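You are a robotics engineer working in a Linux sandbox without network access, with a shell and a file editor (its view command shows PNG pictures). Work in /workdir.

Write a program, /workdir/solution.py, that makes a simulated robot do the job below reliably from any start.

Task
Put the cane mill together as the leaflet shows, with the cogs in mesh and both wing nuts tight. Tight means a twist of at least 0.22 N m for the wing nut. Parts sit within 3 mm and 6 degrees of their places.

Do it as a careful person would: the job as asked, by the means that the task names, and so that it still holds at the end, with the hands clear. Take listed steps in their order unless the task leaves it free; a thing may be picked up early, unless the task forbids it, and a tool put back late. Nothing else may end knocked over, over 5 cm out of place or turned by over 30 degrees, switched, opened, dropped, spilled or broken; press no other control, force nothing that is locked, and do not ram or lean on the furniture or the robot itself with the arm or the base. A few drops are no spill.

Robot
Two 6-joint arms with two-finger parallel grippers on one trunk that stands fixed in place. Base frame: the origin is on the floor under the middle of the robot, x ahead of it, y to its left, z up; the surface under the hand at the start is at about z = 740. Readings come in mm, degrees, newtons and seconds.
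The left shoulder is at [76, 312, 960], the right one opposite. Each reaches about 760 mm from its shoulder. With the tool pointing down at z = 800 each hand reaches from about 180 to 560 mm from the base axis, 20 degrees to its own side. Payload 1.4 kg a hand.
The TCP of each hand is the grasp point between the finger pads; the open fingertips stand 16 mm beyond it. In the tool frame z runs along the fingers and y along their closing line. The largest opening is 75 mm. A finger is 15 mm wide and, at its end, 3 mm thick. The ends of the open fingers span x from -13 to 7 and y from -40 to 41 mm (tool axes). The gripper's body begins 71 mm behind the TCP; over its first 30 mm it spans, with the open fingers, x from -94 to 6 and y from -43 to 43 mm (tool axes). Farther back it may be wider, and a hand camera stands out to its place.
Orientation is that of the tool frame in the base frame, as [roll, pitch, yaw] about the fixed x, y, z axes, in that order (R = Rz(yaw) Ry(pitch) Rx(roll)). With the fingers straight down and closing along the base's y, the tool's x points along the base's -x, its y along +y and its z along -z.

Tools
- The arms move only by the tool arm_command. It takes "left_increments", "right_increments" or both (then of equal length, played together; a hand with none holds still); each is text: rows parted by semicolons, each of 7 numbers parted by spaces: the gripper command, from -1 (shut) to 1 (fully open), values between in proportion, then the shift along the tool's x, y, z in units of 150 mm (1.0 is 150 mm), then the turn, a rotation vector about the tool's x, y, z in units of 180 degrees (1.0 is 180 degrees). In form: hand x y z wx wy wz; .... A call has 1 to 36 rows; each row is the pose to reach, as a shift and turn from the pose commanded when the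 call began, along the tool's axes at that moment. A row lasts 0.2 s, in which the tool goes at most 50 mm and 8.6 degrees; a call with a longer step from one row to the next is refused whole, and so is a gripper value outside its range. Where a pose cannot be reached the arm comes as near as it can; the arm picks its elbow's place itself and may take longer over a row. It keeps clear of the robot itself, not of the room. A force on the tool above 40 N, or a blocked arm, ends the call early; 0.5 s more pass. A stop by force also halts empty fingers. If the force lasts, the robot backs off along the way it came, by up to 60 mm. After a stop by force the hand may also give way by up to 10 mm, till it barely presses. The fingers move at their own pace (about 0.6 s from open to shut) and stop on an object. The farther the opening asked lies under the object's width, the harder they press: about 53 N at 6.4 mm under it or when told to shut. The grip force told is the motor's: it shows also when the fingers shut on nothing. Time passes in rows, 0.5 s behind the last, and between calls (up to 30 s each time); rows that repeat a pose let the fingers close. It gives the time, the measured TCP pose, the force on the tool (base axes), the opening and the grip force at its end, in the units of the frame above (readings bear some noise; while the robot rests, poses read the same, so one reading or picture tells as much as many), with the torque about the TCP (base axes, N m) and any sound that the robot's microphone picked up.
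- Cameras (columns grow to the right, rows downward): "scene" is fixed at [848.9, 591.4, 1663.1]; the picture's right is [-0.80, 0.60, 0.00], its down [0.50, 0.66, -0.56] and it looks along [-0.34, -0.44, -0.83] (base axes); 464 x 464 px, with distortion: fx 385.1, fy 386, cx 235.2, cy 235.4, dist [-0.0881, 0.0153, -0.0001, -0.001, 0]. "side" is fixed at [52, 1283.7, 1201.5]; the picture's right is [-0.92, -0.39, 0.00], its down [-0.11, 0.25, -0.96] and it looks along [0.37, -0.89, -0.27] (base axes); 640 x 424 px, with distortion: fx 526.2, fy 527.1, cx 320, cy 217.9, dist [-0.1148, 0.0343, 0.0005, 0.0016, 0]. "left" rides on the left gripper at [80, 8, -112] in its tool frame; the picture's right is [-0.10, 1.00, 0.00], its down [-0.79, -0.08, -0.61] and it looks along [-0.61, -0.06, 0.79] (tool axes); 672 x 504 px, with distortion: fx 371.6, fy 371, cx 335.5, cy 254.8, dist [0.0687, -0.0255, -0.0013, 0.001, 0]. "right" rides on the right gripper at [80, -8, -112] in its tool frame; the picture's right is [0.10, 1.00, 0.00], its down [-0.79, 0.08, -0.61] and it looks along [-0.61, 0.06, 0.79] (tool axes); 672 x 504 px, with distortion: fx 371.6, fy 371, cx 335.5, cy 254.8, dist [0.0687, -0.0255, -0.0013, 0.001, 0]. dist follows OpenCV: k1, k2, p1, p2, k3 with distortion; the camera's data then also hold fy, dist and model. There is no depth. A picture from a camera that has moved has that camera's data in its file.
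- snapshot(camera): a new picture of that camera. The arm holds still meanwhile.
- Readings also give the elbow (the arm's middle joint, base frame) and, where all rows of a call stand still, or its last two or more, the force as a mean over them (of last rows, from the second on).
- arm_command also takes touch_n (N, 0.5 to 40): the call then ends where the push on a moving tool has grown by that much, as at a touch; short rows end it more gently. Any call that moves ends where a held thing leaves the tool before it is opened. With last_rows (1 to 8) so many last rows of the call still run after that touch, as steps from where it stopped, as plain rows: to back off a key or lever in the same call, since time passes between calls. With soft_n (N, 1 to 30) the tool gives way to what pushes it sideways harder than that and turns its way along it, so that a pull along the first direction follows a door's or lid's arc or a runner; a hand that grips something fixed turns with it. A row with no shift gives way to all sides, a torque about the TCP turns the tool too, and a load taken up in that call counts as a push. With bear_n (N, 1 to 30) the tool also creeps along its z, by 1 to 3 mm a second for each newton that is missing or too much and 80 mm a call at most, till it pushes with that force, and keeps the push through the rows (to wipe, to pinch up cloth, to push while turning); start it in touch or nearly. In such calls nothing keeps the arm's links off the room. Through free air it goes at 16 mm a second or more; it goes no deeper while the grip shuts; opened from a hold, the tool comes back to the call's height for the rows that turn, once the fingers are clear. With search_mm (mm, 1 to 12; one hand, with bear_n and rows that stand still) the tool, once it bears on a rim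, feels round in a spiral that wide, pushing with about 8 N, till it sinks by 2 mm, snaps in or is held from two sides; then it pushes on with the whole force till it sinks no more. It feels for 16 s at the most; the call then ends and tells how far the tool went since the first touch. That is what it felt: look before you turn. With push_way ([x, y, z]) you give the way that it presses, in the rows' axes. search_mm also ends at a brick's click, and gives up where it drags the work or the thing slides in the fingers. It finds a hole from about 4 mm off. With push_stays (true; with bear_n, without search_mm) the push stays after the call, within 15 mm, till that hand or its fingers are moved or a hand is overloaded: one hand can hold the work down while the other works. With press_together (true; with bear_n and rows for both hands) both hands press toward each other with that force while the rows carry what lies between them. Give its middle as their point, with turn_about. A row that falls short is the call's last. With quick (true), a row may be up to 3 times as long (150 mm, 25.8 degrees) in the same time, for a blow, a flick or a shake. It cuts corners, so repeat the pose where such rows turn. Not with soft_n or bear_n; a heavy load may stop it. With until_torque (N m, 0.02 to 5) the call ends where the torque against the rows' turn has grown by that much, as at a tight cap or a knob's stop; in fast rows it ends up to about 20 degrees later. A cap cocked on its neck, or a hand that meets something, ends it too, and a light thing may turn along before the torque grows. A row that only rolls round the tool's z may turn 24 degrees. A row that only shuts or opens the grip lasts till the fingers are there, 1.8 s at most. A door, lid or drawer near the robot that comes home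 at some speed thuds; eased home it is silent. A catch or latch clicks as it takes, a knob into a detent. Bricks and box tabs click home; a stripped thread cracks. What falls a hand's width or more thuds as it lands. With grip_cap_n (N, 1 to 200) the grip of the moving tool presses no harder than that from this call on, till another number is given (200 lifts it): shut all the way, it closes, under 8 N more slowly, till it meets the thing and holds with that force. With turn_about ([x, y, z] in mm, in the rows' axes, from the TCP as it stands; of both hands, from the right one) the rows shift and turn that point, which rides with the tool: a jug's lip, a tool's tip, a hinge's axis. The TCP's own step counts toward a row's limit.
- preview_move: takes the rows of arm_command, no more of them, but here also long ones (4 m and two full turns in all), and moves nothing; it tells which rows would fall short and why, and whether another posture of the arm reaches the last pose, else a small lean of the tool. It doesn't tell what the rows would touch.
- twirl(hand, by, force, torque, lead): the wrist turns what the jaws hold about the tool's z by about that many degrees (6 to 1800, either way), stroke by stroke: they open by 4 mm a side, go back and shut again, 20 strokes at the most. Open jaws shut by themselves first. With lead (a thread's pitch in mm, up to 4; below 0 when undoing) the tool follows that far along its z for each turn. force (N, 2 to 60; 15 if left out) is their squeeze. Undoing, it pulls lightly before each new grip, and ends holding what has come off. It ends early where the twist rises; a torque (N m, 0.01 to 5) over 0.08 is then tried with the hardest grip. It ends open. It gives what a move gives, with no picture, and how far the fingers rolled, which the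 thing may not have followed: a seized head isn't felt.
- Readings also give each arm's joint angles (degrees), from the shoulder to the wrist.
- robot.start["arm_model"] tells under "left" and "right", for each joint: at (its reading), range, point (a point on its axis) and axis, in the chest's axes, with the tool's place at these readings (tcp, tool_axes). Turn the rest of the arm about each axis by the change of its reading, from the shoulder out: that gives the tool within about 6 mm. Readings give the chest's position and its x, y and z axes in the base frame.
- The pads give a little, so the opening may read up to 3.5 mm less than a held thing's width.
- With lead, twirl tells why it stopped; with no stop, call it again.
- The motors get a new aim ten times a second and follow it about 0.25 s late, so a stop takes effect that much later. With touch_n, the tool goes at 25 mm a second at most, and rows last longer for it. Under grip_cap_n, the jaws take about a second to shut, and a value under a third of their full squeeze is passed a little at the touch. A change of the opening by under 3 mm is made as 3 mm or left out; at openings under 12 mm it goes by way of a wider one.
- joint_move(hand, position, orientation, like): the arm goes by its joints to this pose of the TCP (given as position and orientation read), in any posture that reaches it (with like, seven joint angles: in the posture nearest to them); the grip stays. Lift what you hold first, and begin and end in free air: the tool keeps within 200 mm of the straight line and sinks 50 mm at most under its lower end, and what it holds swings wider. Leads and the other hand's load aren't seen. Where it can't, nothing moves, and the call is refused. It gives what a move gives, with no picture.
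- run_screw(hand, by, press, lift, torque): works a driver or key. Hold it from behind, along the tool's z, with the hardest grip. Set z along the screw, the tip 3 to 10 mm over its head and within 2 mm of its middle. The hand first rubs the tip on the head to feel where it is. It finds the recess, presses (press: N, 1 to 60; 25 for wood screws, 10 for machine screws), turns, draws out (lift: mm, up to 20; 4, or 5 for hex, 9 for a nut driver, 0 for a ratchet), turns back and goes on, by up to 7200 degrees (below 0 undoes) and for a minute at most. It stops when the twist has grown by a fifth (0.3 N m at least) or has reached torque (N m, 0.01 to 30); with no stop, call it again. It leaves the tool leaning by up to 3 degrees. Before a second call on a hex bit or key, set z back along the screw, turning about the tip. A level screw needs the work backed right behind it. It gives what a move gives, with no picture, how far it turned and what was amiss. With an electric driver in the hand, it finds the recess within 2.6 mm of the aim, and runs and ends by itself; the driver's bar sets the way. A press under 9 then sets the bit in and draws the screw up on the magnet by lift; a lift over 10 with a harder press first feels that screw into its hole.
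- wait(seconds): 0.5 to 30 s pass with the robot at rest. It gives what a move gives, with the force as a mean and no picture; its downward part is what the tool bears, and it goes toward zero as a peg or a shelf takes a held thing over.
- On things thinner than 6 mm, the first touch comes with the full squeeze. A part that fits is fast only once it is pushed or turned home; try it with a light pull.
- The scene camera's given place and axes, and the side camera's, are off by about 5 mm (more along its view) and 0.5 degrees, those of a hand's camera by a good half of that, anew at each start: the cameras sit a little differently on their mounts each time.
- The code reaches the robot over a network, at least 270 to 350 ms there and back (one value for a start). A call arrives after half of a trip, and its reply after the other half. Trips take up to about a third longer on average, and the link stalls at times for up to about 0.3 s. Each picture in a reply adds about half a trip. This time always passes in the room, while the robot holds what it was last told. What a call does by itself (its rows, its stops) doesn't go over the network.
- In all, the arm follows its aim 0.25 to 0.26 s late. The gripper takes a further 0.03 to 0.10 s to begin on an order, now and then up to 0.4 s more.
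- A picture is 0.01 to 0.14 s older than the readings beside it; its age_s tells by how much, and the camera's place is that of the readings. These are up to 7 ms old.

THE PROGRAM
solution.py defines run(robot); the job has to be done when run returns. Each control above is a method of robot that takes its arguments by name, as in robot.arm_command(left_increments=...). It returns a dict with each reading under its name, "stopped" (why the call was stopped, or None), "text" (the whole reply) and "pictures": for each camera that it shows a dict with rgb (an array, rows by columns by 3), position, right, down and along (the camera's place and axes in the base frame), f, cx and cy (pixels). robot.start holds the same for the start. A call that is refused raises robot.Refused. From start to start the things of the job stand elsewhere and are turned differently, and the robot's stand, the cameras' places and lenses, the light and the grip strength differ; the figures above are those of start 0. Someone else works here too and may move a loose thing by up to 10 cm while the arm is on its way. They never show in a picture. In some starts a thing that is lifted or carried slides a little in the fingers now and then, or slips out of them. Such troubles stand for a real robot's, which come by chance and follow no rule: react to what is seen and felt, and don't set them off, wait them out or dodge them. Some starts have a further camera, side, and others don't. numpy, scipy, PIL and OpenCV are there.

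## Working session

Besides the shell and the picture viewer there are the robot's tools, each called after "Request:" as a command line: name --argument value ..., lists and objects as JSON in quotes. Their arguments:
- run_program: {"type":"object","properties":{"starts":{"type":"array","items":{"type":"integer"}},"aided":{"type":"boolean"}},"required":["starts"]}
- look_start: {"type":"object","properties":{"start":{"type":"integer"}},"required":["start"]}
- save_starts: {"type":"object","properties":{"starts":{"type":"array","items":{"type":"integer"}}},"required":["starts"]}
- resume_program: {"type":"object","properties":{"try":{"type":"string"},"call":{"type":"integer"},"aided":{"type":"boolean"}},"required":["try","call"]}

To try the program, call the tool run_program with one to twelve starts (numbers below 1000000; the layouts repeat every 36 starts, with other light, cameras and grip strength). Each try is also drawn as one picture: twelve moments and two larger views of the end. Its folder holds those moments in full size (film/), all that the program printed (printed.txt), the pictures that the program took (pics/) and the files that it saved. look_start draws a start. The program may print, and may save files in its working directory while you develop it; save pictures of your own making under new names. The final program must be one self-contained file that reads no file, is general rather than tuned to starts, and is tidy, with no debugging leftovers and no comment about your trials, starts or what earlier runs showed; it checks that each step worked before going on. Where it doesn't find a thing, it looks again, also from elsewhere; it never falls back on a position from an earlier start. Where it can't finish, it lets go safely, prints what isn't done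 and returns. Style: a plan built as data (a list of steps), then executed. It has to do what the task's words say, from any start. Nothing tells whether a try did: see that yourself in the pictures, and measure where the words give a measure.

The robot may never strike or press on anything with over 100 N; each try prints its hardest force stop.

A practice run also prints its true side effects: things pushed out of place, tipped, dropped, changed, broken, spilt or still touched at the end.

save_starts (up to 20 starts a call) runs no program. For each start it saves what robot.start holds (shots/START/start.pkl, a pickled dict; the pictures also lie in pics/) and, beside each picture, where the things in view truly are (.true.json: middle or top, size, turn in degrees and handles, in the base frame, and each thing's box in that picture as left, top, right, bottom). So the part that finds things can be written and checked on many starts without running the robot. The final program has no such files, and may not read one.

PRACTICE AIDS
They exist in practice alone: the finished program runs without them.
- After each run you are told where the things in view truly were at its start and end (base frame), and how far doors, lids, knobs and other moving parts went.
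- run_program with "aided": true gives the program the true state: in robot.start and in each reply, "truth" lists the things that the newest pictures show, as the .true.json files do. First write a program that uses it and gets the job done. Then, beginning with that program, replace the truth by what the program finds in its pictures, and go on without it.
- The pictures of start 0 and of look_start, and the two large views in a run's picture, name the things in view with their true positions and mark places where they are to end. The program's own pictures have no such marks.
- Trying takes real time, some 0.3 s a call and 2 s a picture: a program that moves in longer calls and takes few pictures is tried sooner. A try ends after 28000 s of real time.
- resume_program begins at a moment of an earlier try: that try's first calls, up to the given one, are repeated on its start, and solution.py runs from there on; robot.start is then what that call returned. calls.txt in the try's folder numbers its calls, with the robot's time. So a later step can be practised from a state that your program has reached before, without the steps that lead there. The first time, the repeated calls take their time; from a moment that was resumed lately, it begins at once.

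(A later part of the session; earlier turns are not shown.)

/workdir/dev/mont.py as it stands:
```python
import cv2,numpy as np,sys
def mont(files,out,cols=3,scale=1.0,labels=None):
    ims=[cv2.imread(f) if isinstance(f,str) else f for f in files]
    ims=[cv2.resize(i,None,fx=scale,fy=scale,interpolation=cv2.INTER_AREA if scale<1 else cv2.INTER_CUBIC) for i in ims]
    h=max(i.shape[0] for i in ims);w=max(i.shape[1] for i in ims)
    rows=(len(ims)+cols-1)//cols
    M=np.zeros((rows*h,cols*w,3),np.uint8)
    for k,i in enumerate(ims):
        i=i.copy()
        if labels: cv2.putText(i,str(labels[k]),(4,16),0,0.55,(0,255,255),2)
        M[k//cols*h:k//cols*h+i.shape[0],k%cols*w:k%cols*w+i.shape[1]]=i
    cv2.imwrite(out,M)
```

```bash
cd /workdir; ls; wc -l src/* dev/*.py; cat solution.py; cat dev/x2.py; cat dev/harness.py; cat dev/lib.py
```

```text
dev
pics
runs
shots
solution.py
src
start0
   101 src/a_head.py
   163 src/b_solids.py
   109 src/c_models.py
   186 src/d_vision.py
    96 src/e_fit.py
   309 src/f_arm.py
    81 src/g_find.py
   212 src/h_cell.py
   138 src/i_survey.py
   127 src/j_grasp.py
   131 src/k_put.py
    64 src/l_relay.py
    73 src/m_nut.py
    27 src/y_plan.py
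    14 dev/an1.py
     8 dev/an2.py
    23 dev/an3.py
     5 dev/ed.py
    17 dev/fake.py
    41 dev/fitarm.py
    20 dev/fitbed.py
    29 dev/fitfinger.py
    13 dev/fitfinger0.py
    19 dev/fitnut.py
    33 dev/fitparts.py
    19 dev/fitparts2.py
    20 dev/fitparts3.py
    24 dev/frame5.py
    83 dev/harness.py
    42 dev/kin0.py
     7 dev/lg.py
    80 dev/lib.py
    12 dev/mont.py
    69 dev/sba.py
     6 dev/t1.py
    17 dev/t2.py
    18 dev/t3.py
    25 dev/t4.py
    15 dev/t5.py
    14 dev/t6.py
    14 dev/t7.py
    12 dev/t8.py
     7 dev/vw.py
    25 dev/x1.py
    12 dev/x2.py
    32 dev/xp.py
  2592 total
exec(open('/workdir/dev/lib.py').read());exec(open('/workdir/dev/harness.py').read());exec(open('/workdir/dev/x2.py').read())
def run(robot):
    cell=Cell(Counted(robot))
    def f():
        survey(cell);say('survey',cell.robot.n,cell.bed.pose.p,len(cell.things),[k for k,n,_ in STOCK if len(cell.loose(k))<n-(k=='side roller')]);checkpoint('survey');steps(cell)
    guarded(cell,f)
STEP={s.name:s for s in PLAN}
def steps(cell,first=None,last=None):
    N=[s.name for s in PLAN]
    for step in PLAN[N.index(first) if first else 0:N.index(last)+1 if last else None]:
        if step.name in cell.built:continue
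        say(step.name)
        for k in range(3):
            try:step.work(cell,step);break
            except Trouble as t:
                say('TROUBLE',t,cell.robot.n)
                if k==2 or any(a.held for a in cell.arms.values()):raise
        checkpoint(step.name)
"""logging around the source pieces; exec'd into the solution namespace"""
import time,pickle,traceback,sys
LOG=[];T0=time.time()
_send,_snap=Arm.send,Arm.snapshot
def send(self,commands,opening=None,**o):
    q0=self.posture;r=_send(self,commands,opening,**o)
    p=self.reply;n=self.name
    LOG.append(dict(k='move',arm=n,t=p['t'],rows=len(commands),q0=q0,q=self.posture,sent=self.sent,ways=self.ways.copy(),bias=self.bias.copy(),band=self.band.copy(),width=self.width,held=self.held and self.held.kind,tool=self.tool.p,toolR=self.tool.R,
      force=p.get(n+'_mean force',p[n+'_wrist_force']),moment=p[n+'_moment'],text=[l for l in p['text'].split('\n') if not l.startswith(('left_','right_','chest','t:','left joints','right joints'))],caller=[f.name for f in traceback.extract_stack(limit=5)[:-1]],call=self.robot.n))
    for k in p:
        if 'reach' in k or 'sound' in k or 'heard' in k: print('!!',k,p[k])
    if r:print('      stopped',r[:90],[v for k,v in p.items() if 'first touch' in k])
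    return r
def snapshot(self):
    v=_snap(self)
    for e in [e for e in LOG if 'view' in e][:-20]:freeze(e)
    LOG.append(dict(k='view',arm=self.name,view=v,q=self.posture,width=self.width,call=self.robot.n,t=self.reply['t'],mount=(self.mount.p,self.mount.R),p0=(v.pose.p,v.pose.R),caller=[f.name for f in traceback.extract_stack(limit=5)[:-1]]));return v
def freeze(e):
    v=e.pop('view');e.update(p=v.pose.p,R=v.pose.R,things=getattr(v,'things',None))
Arm.send,Arm.snapshot=send,snapshot
class Counted:
    def __init__(s,r):s.r=r;s.n=0;s.start=r.start;s.Refused=r.Refused
    def __getattr__(s,k):
        f=getattr(s.r,k)
        def g(**a):
            s.n+=1;return f(**a)
        return g
def dump(cell):
    out=[]
    for e in LOG:
        e=dict(e)
        if 'view' in e:freeze(e)
        out.append(e)
    pickle.dump(dict(log=out,arms={n:dict(errors=a.errors) for n,a in cell.arms.items()},things=[(t.kind,t.pose.p,t.pose.R) for t in cell.things],bed=cell.bed and (cell.bed.pose.p,cell.bed.pose.R)),open('log.pkl','wb'))
    print('real',round(time.time()-T0),'cpu',round(time.process_time()),'MB',__import__('resource').getrusage(0).ru_maxrss//1000)

_fit=fit
def fit(views,things,scene,spreads,reaches,rider=None):
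    r=_fit(views,things,scene,spreads,reaches,rider)
    for v in views:
        d=dict(getattr(v,'td',{}));d.update({id(t):(t.kind,t.pose.p,t.pose.R) for t in things});v.td=d;v.things=list(d.values())
    return r
def say(*a):print(*[np.round(x,1) if isinstance(x,(np.ndarray,float,np.floating)) else x for x in a])
def _pk(v):return ('P',v.p,v.R) if isinstance(v,Pose) else v
def _up(v):return Pose(v[1],v[2]) if isinstance(v,tuple) and v and isinstance(v[0],str) and v[0]=='P' else v
def save(cell,name,**more):
    T=cell.things;A={n:{k:_pk(v) for k,v in a.__dict__.items() if k not in('robot','reply','held')}|{'held':T.index(a.held) if a.held else None} for n,a in cell.arms.items()}
    pickle.dump(dict(call=cell.robot.n,built={k:T.index(t) for k,t in cell.built.items()},things=[{k:_pk(v) for k,v in t.__dict__.items() if k!='model' and not isinstance(v,Thing)} for t in T],arms=A,more={k:_pk(v) for k,v in more.items()}),open(f'cp_{name}.pkl','wb'))
def restore(robot,path):
    S=pickle.load(open(glob.glob(path)[0],'rb'));robot=Counted(robot);robot.n=S['call'];c=Cell.__new__(Cell);c.robot=robot;c.dice=np.random.default_rng(1);c.things=[];c.arms={}
    for d in S['things']:
        t=Thing(d['kind'],None);t.__dict__.update({k:_up(v) for k,v in d.items()});c.things.append(t)
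    c.bed=c.things[0];c.built={k:c.things[i] for k,i in S['built'].items()}
    for n,d in S['arms'].items():
        a=c.arms[n]=Arm.__new__(Arm);a.__dict__.update({k:_up(v) for k,v in d.items()});a.robot=robot;a.held=None if d['held'] is None else c.things[d['held']];a.read(robot.start)
    return c,{k:_up(v) for k,v in S['more'].items()}
_print=print
def print(*a):
    with open('notes.txt','a') as f:_print(*a,file=f)
CELL=[]
def note(what,*a):
    cell=CELL[0];B=cell.bed.pose.R;out=[]
    for x in a:
        if isinstance(x,Pose):
            arm=[r for r in cell.arms.values() if r.held][0];d=(arm.tool@arm.grasp).minus(x);out+=[np.r_[d[:3]@B],np.r_[d[3:]@B],'F',np.array(arm.reply[arm.name+'_wrist_force'])]
        elif isinstance(x,np.ndarray):out.append(x)
        elif isinstance(x,tuple):out+=[round(float(y),2) for y in x]
        else:out.append(x)
    say('   ',cell.robot.n,round(max(r.reply['t'] for r in cell.arms.values())),what,*out)
_cinit=Cell.__init__
def cinit(self,robot):_cinit(self,robot);CELL[:]=[self]
Cell.__init__=cinit
_restore=restore
def restore(robot,path):
    c,M=_restore(robot,path);CELL[:]=[c];return c,M
def checkpoint(name,**more):save(CELL[0],name.replace(' ','_'),**more)
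def guarded(cell,f):
    try:f()
    except Trouble as t:say('TROUBLE',t,cell.robot.n)
    except Exception:print(traceback.format_exc())
    finally:dump(cell)
def start_no():
    import re;m=re.search(r'start(\d+)',os.getcwd());return int(m.group(1)) if m else -1
"""loads the source pieces as one namespace"""
import glob,sys,os
os.environ.setdefault('OPENBLAS_NUM_THREADS','1')
for _f in sorted(glob.glob('/workdir/src/[a-y]_*.py')): exec(compile(open(_f).read(),_f,'exec'),globals())
sys.path.insert(0,'/workdir/dev')
import pickle
from mont import mont
np.set_printoptions(suppress=True,linewidth=200,precision=2)
def overlay(view,things,scene=None,s=2,crop=None,cols=None,pad=25,size=None):
    allp=[]
    for t in things:
        p,tn,w=visible_edges(view,t,scene or things)
        allp.append(view.project(t.pose(p))[0])
    if crop=='auto':
        a=np.vstack(allp) if sum(map(len,allp)) else np.array([[300,200.]]);c=(a.min(0)+a.max(0))/2;r=(a.max(0)-a.min(0)).max()/2+pad;crop=(c[0]-r,c[1]-r,c[0]+r,c[1]+r)
    x0,y0,x1,y1=crop or (0,0,*view.size)
    if size: s=size/(x1-x0)
    M=np.array([[s,0,-x0*s],[0,s,-y0*s]],float)
    im=cv2.warpAffine(np.ascontiguousarray(view.rgb[:,:,::-1]),M,(int(round((x1-x0)*s)),int(round((y1-y0)*s))),flags=cv2.INTER_CUBIC)
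    for k,uv in enumerate(allp):
        for u in uv: cv2.circle(im,tuple(int(v) for v in (u-[x0,y0])*s*16),16,(cols or [(255,0,255),(255,255,0),(0,255,255)])[k%len(cols or 'abc')],-1,cv2.LINE_AA,4)
    return im
def dimfit(views,build,D,free,cams=None,reaches=(4,3,2,1.5,1,1,.8,.8),prior=3.0,camsig=(1,.2),verbose=True,poses=None):
    """build(D)->list of things (or build(D,i) per view); fits D[free] and camera poses"""
    P0=[v.pose for v in views];D0=dict(D);n=len(free);nc=len(views) if cams else 0
    for reach in reaches:
        T=build(D);Td=[build({**D,k:D[k]+1e-3}) for k in free]
        H=np.zeros((n+6*nc,)*2);g=np.zeros(n+6*nc);res=[]
        for i,v in enumerate(views):
            Ti=T[i] if isinstance(T[0],list) else T;Tdi=[x[i] if isinstance(T[0],list) else x for x in Td]
            for j,t in enumerate(Ti):
                if getattr(t,'passive',False):continue
                p,tn,w=t.model.edges(t.pose.inv()(v.pose.p));k=w>0;P=t.pose(p);k[k]=v.shows(P[k],Ti)
                if k.sum()<3:continue
                uv,nn,off,conf=match_edges(v,P[k],tn[k]@t.pose.R.T,reach);sl=edge_slopes(v,P[k],nn)
                J=np.zeros((k.sum(),n+6*nc))
                for a,x in enumerate(Tdi):
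                    p2=x[j].pose(x[j].model.edges(x[j].pose.inv()(v.pose.p))[0])
                    if len(p2)==len(P):
                        d=(p2[k]-P[k])/1e-3
                        if len(d) and abs(d).max()<20:J[:,a]=(d*sl).sum(1)
                if cams:J[:,n+6*i:n+6*i+6]=-step_slopes(sl,P[k],v.pose.p)
                W=w[k]*conf/(1+(off/(0.5*reach))**2)**2/0.5**2
                H+=J.T@(J*W[:,None]);g+=J.T@(W*off);res.append(off[conf>.5])
        pw=np.r_[np.full(n,prior**-2.),np.tile([camsig[0]**-2.]*3+[camsig[1]**-2.]*3,nc)]
        e=np.r_[[D[k]-D0[k] for k in free],np.ravel([v.pose.minus(p) for v,p in zip(views,P0)][:nc])]
        H+=np.diag(pw);d=np.linalg.solve(H,g-pw*e)
        for a,k in enumerate(free):D[k]+=d[a]
        for i in range(nc):views[i].pose=views[i].pose.nudged(d[n+6*i:n+6*i+6])
    sd=np.sqrt(np.diag(np.linalg.inv(H)))
    if verbose:print('med|res|',np.median(abs(np.concatenate(res))).round(3),' '.join(f'{k}={D[k]:.2f}({s:.2f})' for k,s in zip(free,sd)))
    return D
import json
def load(run):
    d=glob.glob(f'/workdir/runs/{run}')[0];D=pickle.load(open(d+'/log.pkl','rb'));D['dir']=d
    D['views']=[e for e in D['log'] if e['k']=='view'];D['moves']=[e for e in D['log'] if e['k']=='move']
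    fs=sorted((f for f in glob.glob(d+'/pics/*.png') if not os.path.basename(f).startswith('000') and ('left' in f or 'right' in f)),key=lambda f:int(os.path.basename(f).split('_')[0]))
    for e,f in zip(D['views'][::-1],fs[::-1]):e['file']=f
    return D
def getview(D,e):
    f=e['file'];p=json.load(open(f[:-3]+'json'));p['rgb']=cv2.imread(f)[:,:,::-1]
    v=View(p);v.pose=Pose(e['p'],e['R']);v.screens=[(hand_model(round(e['width'])),Pose(*e['mount']).inv(),1.5)];return v
def things_of(L): return [Thing(k,Pose(p,R)) for k,p,R in L if k in MODELS]
NAMES={'brass bush':'bush','long drive roller':'drive roller','side roller':'side roller','mill post':'post','green top beam':'beam','cane guide':'guide','juice strainer':'strainer','red crank':'crank','crank grip':'grip'}
def truth(s,bed=None):
    T=json.load(open(f'/workdir/shots/{s%36}/pics/000_scene.true.json'));T=T.get('things',T);out=[]
    W=(bed@upright(520,40,774,-90).inv()) if bed else Pose()
    for t in T:
        k=NAMES[t['name']];p=upright(*t['centre'][:2],t['foot_top_z'][0],t['yaw'])
        if k=='crank':p=p@upright(-57.5,0,0)
        out.append(Thing(k,W@p))
    R=[t for t in out if t.kind=='drive roller']
    if R: out.append(Thing('rack',R[0].pose@upright(0,0,-6,90)))
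    return out
def survey_views(D):
    V=[]
    for e in D['views']:
        v=getview(D,e)
        if abs(v.on_level([[336,120]],774)[0][1])>220:V.append(v)
    return V
```

```bash
cd /workdir; cat src/a_head.py src/b_solids.py src/c_models.py
```

```text
"""Assembles the cane mill with two arms, guided by the hand cameras.

Every part has a small solid model. Fitting the models' edges to pictures gives the places of
the parts and, against the fixed bed, the errors of the arms. Lengths are mm, angles degrees.
"""
import contextlib
import functools
import itertools
from typing import Callable, NamedTuple

import cv2
import numpy as np
from scipy.linalg import block_diag
from scipy.optimize import least_squares
from scipy.spatial import ConvexHull
from scipy.spatial.transform import Rotation

cv2.setNumThreads(1)

# ---------------------------------------------------------------------------------- geometry

UP = np.array([0.0, 0.0, 1.0])


def vec(*values):
    return np.array(values, float)


def norm(v):
    return float(np.linalg.norm(v))


def wrap(angle, period=360.0):
    return (angle + period / 2) % period - period / 2


def rot_x(angle):
    c, s = np.cos(np.radians(angle)), np.sin(np.radians(angle))
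    return np.array([[1.0, 0, 0], [0, c, -s], [0, s, c]])


def rot_y(angle):
    c, s = np.cos(np.radians(angle)), np.sin(np.radians(angle))
    return np.array([[c, 0, s], [0, 1.0, 0], [-s, 0, c]])


def rot_z(angle):
    c, s = np.cos(np.radians(angle)), np.sin(np.radians(angle))
    return np.array([[c, -s, 0], [s, c, 0], [0, 0, 1.0]])


def turn(rotation_vector):
    return cv2.Rodrigues(np.radians(np.asarray(rotation_vector, float)))[0]


def turn_of(matrix):
    return Rotation.from_matrix(matrix).as_rotvec(degrees=True)


class Pose:
    """A place p and axes R; pose @ other chains two poses, pose(points) carries points."""

    def __init__(self, p=(0, 0, 0), R=np.eye(3)):
        self.p, self.R = np.array(p, float), np.array(R, float)

    def __matmul__(self, other):
        return Pose(self.p + self.R @ other.p, self.R @ other.R)

    def __call__(self, points):
        return np.asarray(points, float) @ self.R.T + self.p

    def inv(self):
        return Pose(-self.R.T @ self.p, self.R.T)

    def shifted(self, shift):
        return Pose(self.p + shift, self.R)

    def nudged(self, step):
        """Shifted by step[:3] and turned about its own place by step[3:], in the outer axes."""
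        return Pose(self.p + step[:3], turn(step[3:]) @ self.R)

    def minus(self, other):
        """The step that nudges other into this pose."""
        return np.r_[self.p - other.p, turn_of(self.R @ other.R.T)]

    def turned_about(self, point, matrix):
        return Pose(point + matrix @ (self.p - point), matrix @ self.R)

    @property
    def yaw(self):
        return float(np.degrees(np.arctan2(self.R[1, 0], self.R[0, 0])))

    @property
    def tilt(self):
        return float(np.degrees(np.arccos(np.clip(self.R[2, 2], -1, 1))))


def upright(x, y, z, yaw=0.0):
    return Pose((x, y, z), rot_z(yaw))


# ------------------------------------------------------------------------------ solid models

def spread(count):
    return (np.arange(count) + 0.5) / count


class Block:
    """A convex solid with flat faces. Edges that lie lower than floor are not looked for."""

    def __init__(self, corners, weight=1.0, floor=-np.inf, step=3.0):
        self.corners = np.array(corners, float)
        planes = ConvexHull(self.corners).equations
        self.planes = planes[np.unique(np.round(planes, 4) + 0.0, axis=0, return_index=True)[1]]
        on = np.abs(self.corners @ self.planes[:, :3].T + self.planes[:, 3]) < 1e-3
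        points, tangents, faces = [np.zeros((0, 3))], [np.zeros((0, 3))], [np.zeros((0, 2), int)]
        for i, j in itertools.combinations(range(len(self.corners)), 2):
            shared = np.flatnonzero(on[i] & on[j])
            a, b = self.corners[i], self.corners[j]
            if weight and len(shared) >= 2 and max(a[2], b[2]) > floor:
                count = max(1, int(norm(b - a) / step + 0.37))
                points.append(a + np.outer(spread(count), b - a))
                tangents.append(np.tile((b - a) / norm(b - a), (count, 1)))
                faces.append(np.tile(shared[:2], (count, 1)))
        self.points, self.tangents = np.vstack(points), np.vstack(tangents)
        self.faces, self.weight = np.vstack(faces), weight

    def edges(self, eye):
        facing = self.planes[:, :3] @ eye + self.planes[:, 3] > 0
        fronts = facing[self.faces].sum(1)
        return self.points, self.tangents, self.weight * np.choose(fronts, [0.0, 1.0, 0.6])


class Rim:
    """A level circle that shows as an edge and hides nothing, such as the mouth of a hole."""
    planes = corners = None

    def __init__(self, radius, z, at=(0, 0), weight=1.0, step=2.0, faces_up=True):
        angles = 2 * np.pi * spread(int(np.clip(2 * np.pi * radius / step + 0.37, 10, 60)))
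        self.outward = np.c_[np.cos(angles), np.sin(angles), 0 * angles]
        self.points = self.outward * radius + (*at, z)
        self.tangents = np.cross(UP, self.outward)
        self.weight, self.sense = weight, 1 if faces_up else -1

    def edges(self, eye):
        seen = self.sense * (eye[2] - self.points[0, 2]) > 0
        return self.points, self.tangents, np.full(len(self.points), self.weight * seen)


class Wire:
    """A bent line that shows as an edge from everywhere and hides nothing."""
    planes = corners = None

    def __init__(self, bends, weight=1.0, step=2.0):
        points, tangents = [], []
        for a, b in zip(np.array(bends[:-1], float), np.array(bends[1:], float)):
            count = max(2, int(norm(b - a) / step + 0.37))
            points.append(a + np.outer(spread(count), b - a))
            tangents.append(np.tile((b - a) / norm(b - a), (count, 1)))
        self.points, self.tangents, self.weight = np.vstack(points), np.vstack(tangents), weight

    def edges(self, eye):
        return self.points, self.tangents, np.full(len(self.points), self.weight)


class Round:
    """An upright cylinder or cone; weights are those of its lower rim, outline and upper rim."""

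    def __init__(self, radius, low, high, at=(0, 0), top_radius=None, weights=(0, 1, 1), step=2.5):
        self.radii = vec(radius, top_radius or radius)
        self.low, self.high, self.at, self.weights = low, high, vec(*at, 0), weights
        self.rims = [Rim(r, z, at, step=step) for r, z in zip(self.radii, (low, high))]
        self.slope = (self.radii[0] - self.radii[1]) / (high - low)
        self.levels = spread(max(1, int((high - low) / step + 0.37)))
        angles = 2 * np.pi * spread(12)
        ring = np.c_[np.cos(angles), np.sin(angles), 0 * angles]
        self.corners = np.vstack([self.at + ring * r + z * UP for r, z in zip(self.radii, (low, high))])
        normals = (ring + self.slope * UP) / np.hypot(1, self.slope)
        offsets = -np.einsum("ij,ij->i", normals, self.at + ring * radius * 0.966 + low * UP)
        self.planes = np.vstack([np.c_[normals, offsets], [0, 0, 1, -high], [0, 0, -1, low]])

    def edges(self, eye):
        found = []
        for rim, weight, sense in zip(self.rims, self.weights[::2], (-1, 1)):
            sight = eye - rim.points
            wall = np.einsum("ij,ij->i", rim.outward + self.slope * UP, sight) > 0
            fronts = wall.astype(int) + (sense * sight[:, 2] > 0)
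            found.append((rim.points, rim.tangents, weight * np.choose(fronts, [0.0, 1.0, 0.6])))
        sight = eye - self.at - self.low * UP
        cosine = (self.radii[0] - self.slope * sight[2]) / max(norm(sight[:2]), 1e-6)
        for sense in (-1, 1):
            angle = np.arctan2(sight[1], sight[0]) + sense * np.arccos(np.clip(cosine, -1, 1))
            out = vec(np.cos(angle), np.sin(angle), 0)
            a = self.at + out * self.radii[0] + self.low * UP
            b = self.at + out * self.radii[1] + self.high * UP
            count = len(self.levels)
            found.append((a + np.outer(self.levels, b - a), np.tile((b - a) / norm(b - a), (count, 1)),
                          np.full(count, self.weights[1] * (abs(cosine) < 1))))
        return [np.concatenate(column) for column in zip(*found)]


def box(xs, ys, zs, **options):
    return Block(list(itertools.product(xs, ys, zs)), **options)


class Model:
    """The shapes that make up one thing, in its own frame."""

    def __init__(self, *shapes):
        self.shapes = shapes
        self.solids = [shape for shape in shapes if shape.planes is not None]
        self.corners = np.vstack([solid.corners for solid in self.solids])
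        most = max(len(solid.planes) for solid in self.solids)
        self.planes = np.array([np.resize(solid.planes, (most, 4)) for solid in self.solids])
        self.middle = (self.corners.min(0) + self.corners.max(0)) / 2
        self.radius = np.linalg.norm(self.corners - self.middle, axis=1).max()

    def edges(self, eye):
        """Points, tangents and weights of the edges that face an eye."""
        return [np.concatenate(column) for column in zip(*(s.edges(eye) for s in self.shapes))]

    def hides(self, eye, points, grown=-0.25):
        """Which points lie in or behind this thing, seen from the eye."""
        rays = points - eye
        share = np.clip(rays @ (self.middle - eye) / np.einsum("ij,ij->i", rays, rays), 0, 1)
        hidden = np.linalg.norm(eye + rays * share[:, None] - self.middle, axis=1) < self.radius + 3
        if hidden.any():
            outside = (self.planes[..., :3] @ eye + self.planes[..., 3] - grown)[..., None]
            rate = self.planes[..., :3] @ rays[hidden].T
            cross = -outside / np.where(np.abs(rate) < 1e-9, 1e-9, rate)
            enter = np.where(rate <= -1e-9, cross, 0).max(1)
            leave = np.where(rate > -1e-9, cross, 1).min(1)
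            hidden[hidden] = (np.maximum(enter, 0) < np.minimum(leave, 1)).any(0)
        return hidden

    def gaps(self, points):
        """How far each point lies outside this thing (a little less near its corners)."""
        return (self.planes[..., :3] @ points.T + self.planes[..., 3:]).max(1).min(0)

    def body(self):
        """The biggest of the solids."""
        return Model(max(self.solids, key=lambda solid: np.ptp(solid.corners, axis=0).prod()))

    def paint(self):
        """Some points inside the body, whose colour in a picture stands for the thing's."""
        points = self.body.skin(self.body.radius / 6)
        return self.body.middle + 0.7 * (points[::len(points) // 80 + 1] - self.body.middle)

    @functools.lru_cache(None)
    def skin(self, step):
        """Points that cover the surface at about this spacing."""
        low, high = self.corners.min(0), self.corners.max(0)
        axes = [np.linspace(a, b, int((b - a) / step) + 2) for a, b in zip(low, high)]
        grid = np.stack(np.meshgrid(*axes), -1).reshape(-1, 3)
        heights = self.planes[..., :3] @ grid.T + self.planes[..., 3:]
        solid = heights.max(1).argmin(0)
        heights = heights[solid, :, np.arange(len(grid))]
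        gaps, normals = heights.max(1), self.planes[solid, heights.argmax(1), :3]
        points = (grid - normals * gaps[:, None])[np.abs(gaps) < 0.55 * step]
        return np.vstack([points[self.gaps(points) < 0.3], self.corners])


# ---------------------------------------------------------------------------------- the mill
# Each part's frame stands under its axis. The bed's lies on its top, in the middle hole, with
# x along the row of holes to the right and y away from the spout.

TABLE, NEAR_EDGE = 740.0, 280.0
BED_HEIGHT = 34.0
HOLES, RODS, PEGS, RECESS = (-52, 0, 52), (-112, 112), ((3, -44), (49, -44)), (-46, -54)


def roller(*top):
    tooth = [(r, side * half, z) for r, half in ((21, 2.8), (28.8, 1.6)) for side in (-1, 1) for z in (72, 81)]
    tooth += [(r, 0, z) for r in (21, 28.8) for z in (69, 84)]
    teeth = [Block(tooth @ rot_z(30 * k).T, weight=0.15) for k in range(12)]
    return Model(Round(6, 1, 16, weights=(0.5, 1, 0)), Round(22, 16, 86, weights=(1, 1, 1)), *teeth, *top)


def wing_nut():
    outline = [(6, 1.5), (6, 10), (11.3, 19.2), (18, 20.8), (21.8, 16), (20.3, 8), (15, 3)]
    wings = [Block([(side * x, y, z) for x, z in outline for y in (-2.2, 2.2)], weight=0.6, floor=11, step=1.5)
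             for side in (-1, 1)]
    return Model(Round(8.2, 0, 11, weights=(0.2, 0.3, 1), step=1.5), Rim(4.45, 11, weight=2, step=1.5), *wings)


MODELS = {
    "bed": Model(box((-145, 145), (-82, 46), (-BED_HEIGHT, 0), floor=-1, step=5),
                 Rim(22.6, 0, RECESS, step=3), *[Rim(10.6, 0, (x, 0)) for x in HOLES],
                 *[Round(4, 0, 113.5, (x, 0), weights=(0, 0.5, 1), step=4) for x in RODS],
                 *[Round(2.5, 0, 10, at, weights=(0, 0, 0)) for at in PEGS],
                 box((-51, -41), (-104, -82), (-20, -6), weight=0)),
    "leaflet": Model(Block([(x, y, z) for x in (-218, 218) for y, z in ((-85, 0), (85, 0), (0, 285))], step=8)),
    "rack": Model(box((-118, 118), (-26, 26), (0, 22), floor=1, step=5)),
    "bush": Model(Round(10, 0, 12, weights=(0.5, 1, 0), step=2), Round(14, 12, 19, weights=(1, 1, 1), step=2),
                  Rim(7, 19, weight=0.4)),
    "side roller": roller(Round(6, 86, 113, weights=(0, 1, 0.5))),
    "drive roller": roller(Round(6, 86, 130, weights=(0, 1, 0)),
                           box((-4.3, 4.3), (-4.3, 4.3), (130, 146), floor=131, step=2)),
    "post": Model(box((-15, 15), (-15, 15), (0, 82)), Rim(4.8, 82)),
    "beam": Model(box((-130, 130), (-22, 22), (0, 18), step=4),
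                  *[Rim(10.6, 18, (x, 0)) for x in HOLES], *[Rim(4.7, 18, (x, 0)) for x in RODS]),
    "guide": Model(box((-33, 33), (-7, 7), (0, 62))),
    "strainer": Model(Round(22, 0, 24, weights=(0.4, 1, 1)), Rim(19.2, 24)),
    "crank": Model(box((-13, 13), (-13, 13), (0, 23), step=2), box((13, 128), (-8, 8), (0, 12)),
                   Round(4, 12, 43, (118, 0))),
    "grip": Model(Round(11.5, 0, 38, top_radius=13, weights=(0.5, 1, 0)),
                  Round(13, 38, 46, top_radius=9, weights=(1, 1, 1))),
    "wing nut": wing_nut(),
}

# The turn after which a thing is the same again; round things are left out.
PERIODS = {"bed": 360, "leaflet": 180, "rack": 180, "side roller": 30, "drive roller": 90, "post": 90,
           "beam": 180, "guide": 180, "crank": 360, "wing nut": 180}

WEIGHTS = {"side roller": 2.0, "drive roller": 2.1, "beam": 1.5, "post": 0.4, "crank": 0.6}      # newtons

# Ranges of redness, blueness and brightness, as logarithms against the bare table.
GREEN = (-0.9, -0.25), (-0.5, 0.15), (-3, 1)
WOOD = (0.1, 0.37), (-0.46, -0.16), (-1.5, 0.6)
IRON_RED = (0.33, 0.7), (-0.5, 0.08), (-3, 0)
COLOURS = {
    "bed": GREEN, "beam": GREEN, "rack": WOOD, "post": WOOD, "side roller": IRON_RED, "drive roller": IRON_RED,
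    "leaflet": ((-0.25, -0.02), (0.02, 0.3), (0.15, 2)),
    "bush": ((-0.05, 0.55), (-1.05, -0.46), (-2, 0.8)),
    "guide": ((0.08, 0.45), (-1.5, -0.8), (-1.3, 0.6)),
    "crank": ((0.6, 1.5), (-0.3, 0.25), (-2.2, 0.3)),
    "grip": ((0.1, 0.48), (-0.33, 0.08), (-3, -0.7)),
    "strainer": ((-0.22, 0.04), (-0.06, 0.25), (-2, -0.35)),
    "wing nut": ((-0.25, 0.12), (-0.2, 0.25), (-4, 2)),
}

# ---------------------------------------------------------------------------------- the hands
# A finger's sections are (z, least x, greatest x, thickness) in the tool's frame.

FINGER = ((15.5, -6, 6, 2.6), (6.7, -13, 6.6, 4.2), (-11.5, -29, 6.7, 7.4), (-31, -46, 7, 15),
          (-52, -78, 7, 24), (-71, -94, 7, 24))
FINGER_LINES = (((7.2, 2.7, 13.6), (7.3, 7.3, -12.7), (7.5, 9.6, -19.7), (7.6, 14.6, -31.7), (7.6, 23.4, -52.7)),
                ((-5.3, 0.25, 13.1), (-12.1, 0.1, 5.4), (-23.9, 0.55, -8.1), (-38.9, 1.55, -25.1)),
                ((6.4, 0.3, 14.1), (6.4, 1.7, 14.1)))
PALM = box((-94, 7), (-43, 43), (-101, -71), weight=0)
WRIST = Model(box((-85, 0), (-40, 40), (-210, -101), weight=0), box((0, 106), (-30, 30), (-140, -97), weight=0))
FOREARM = Model(box((-60, 60), (-48, 48), (0, 300), weight=0))


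@functools.lru_cache(None)
def hand_model(opening):
    return Model(PALM, *[Block([(x, side * (opening / 2 + y), z) for z, *xs, thickness in sections
                                for x in xs for y in (0, thickness)], weight=0)
                         for side in (-1, 1) for sections in (FINGER[:3], FINGER[2:])])


def finger_outline(opening):
    return Model(PALM, *[Wire([(x, side * (opening / 2 + y), z) for x, y, z in line], step=1.5)
                         for side in (-1, 1) for line in FINGER_LINES])


def beads(a, b, radius):
    """Balls (x, y, z, radius) that fill a rod from a to b."""
    count = int(norm(np.subtract(b, a)) / (0.7 * radius)) + 2
    return np.c_[np.linspace(a, b, count), np.full(count, radius)]


@functools.lru_cache(None)
def hand_balls(opening, side):
    fingers = Model(*hand_model(opening).solids[1:])
    fine, coarse = fingers.skin(4.5), hand_model(opening).skin(7.5)
    points = np.vstack([fine[fine[:, 2] > -20], coarse[coarse[:, 2] <= -20]])
    return np.vstack([np.c_[points, np.zeros(len(points))], beads((-44, 0, -125), (-44, 0, -170), 35),
                      beads((-10, 0, -125), (70, 8 * side, -122), 12), [(85, 8 * side, -118, 21)]])
```

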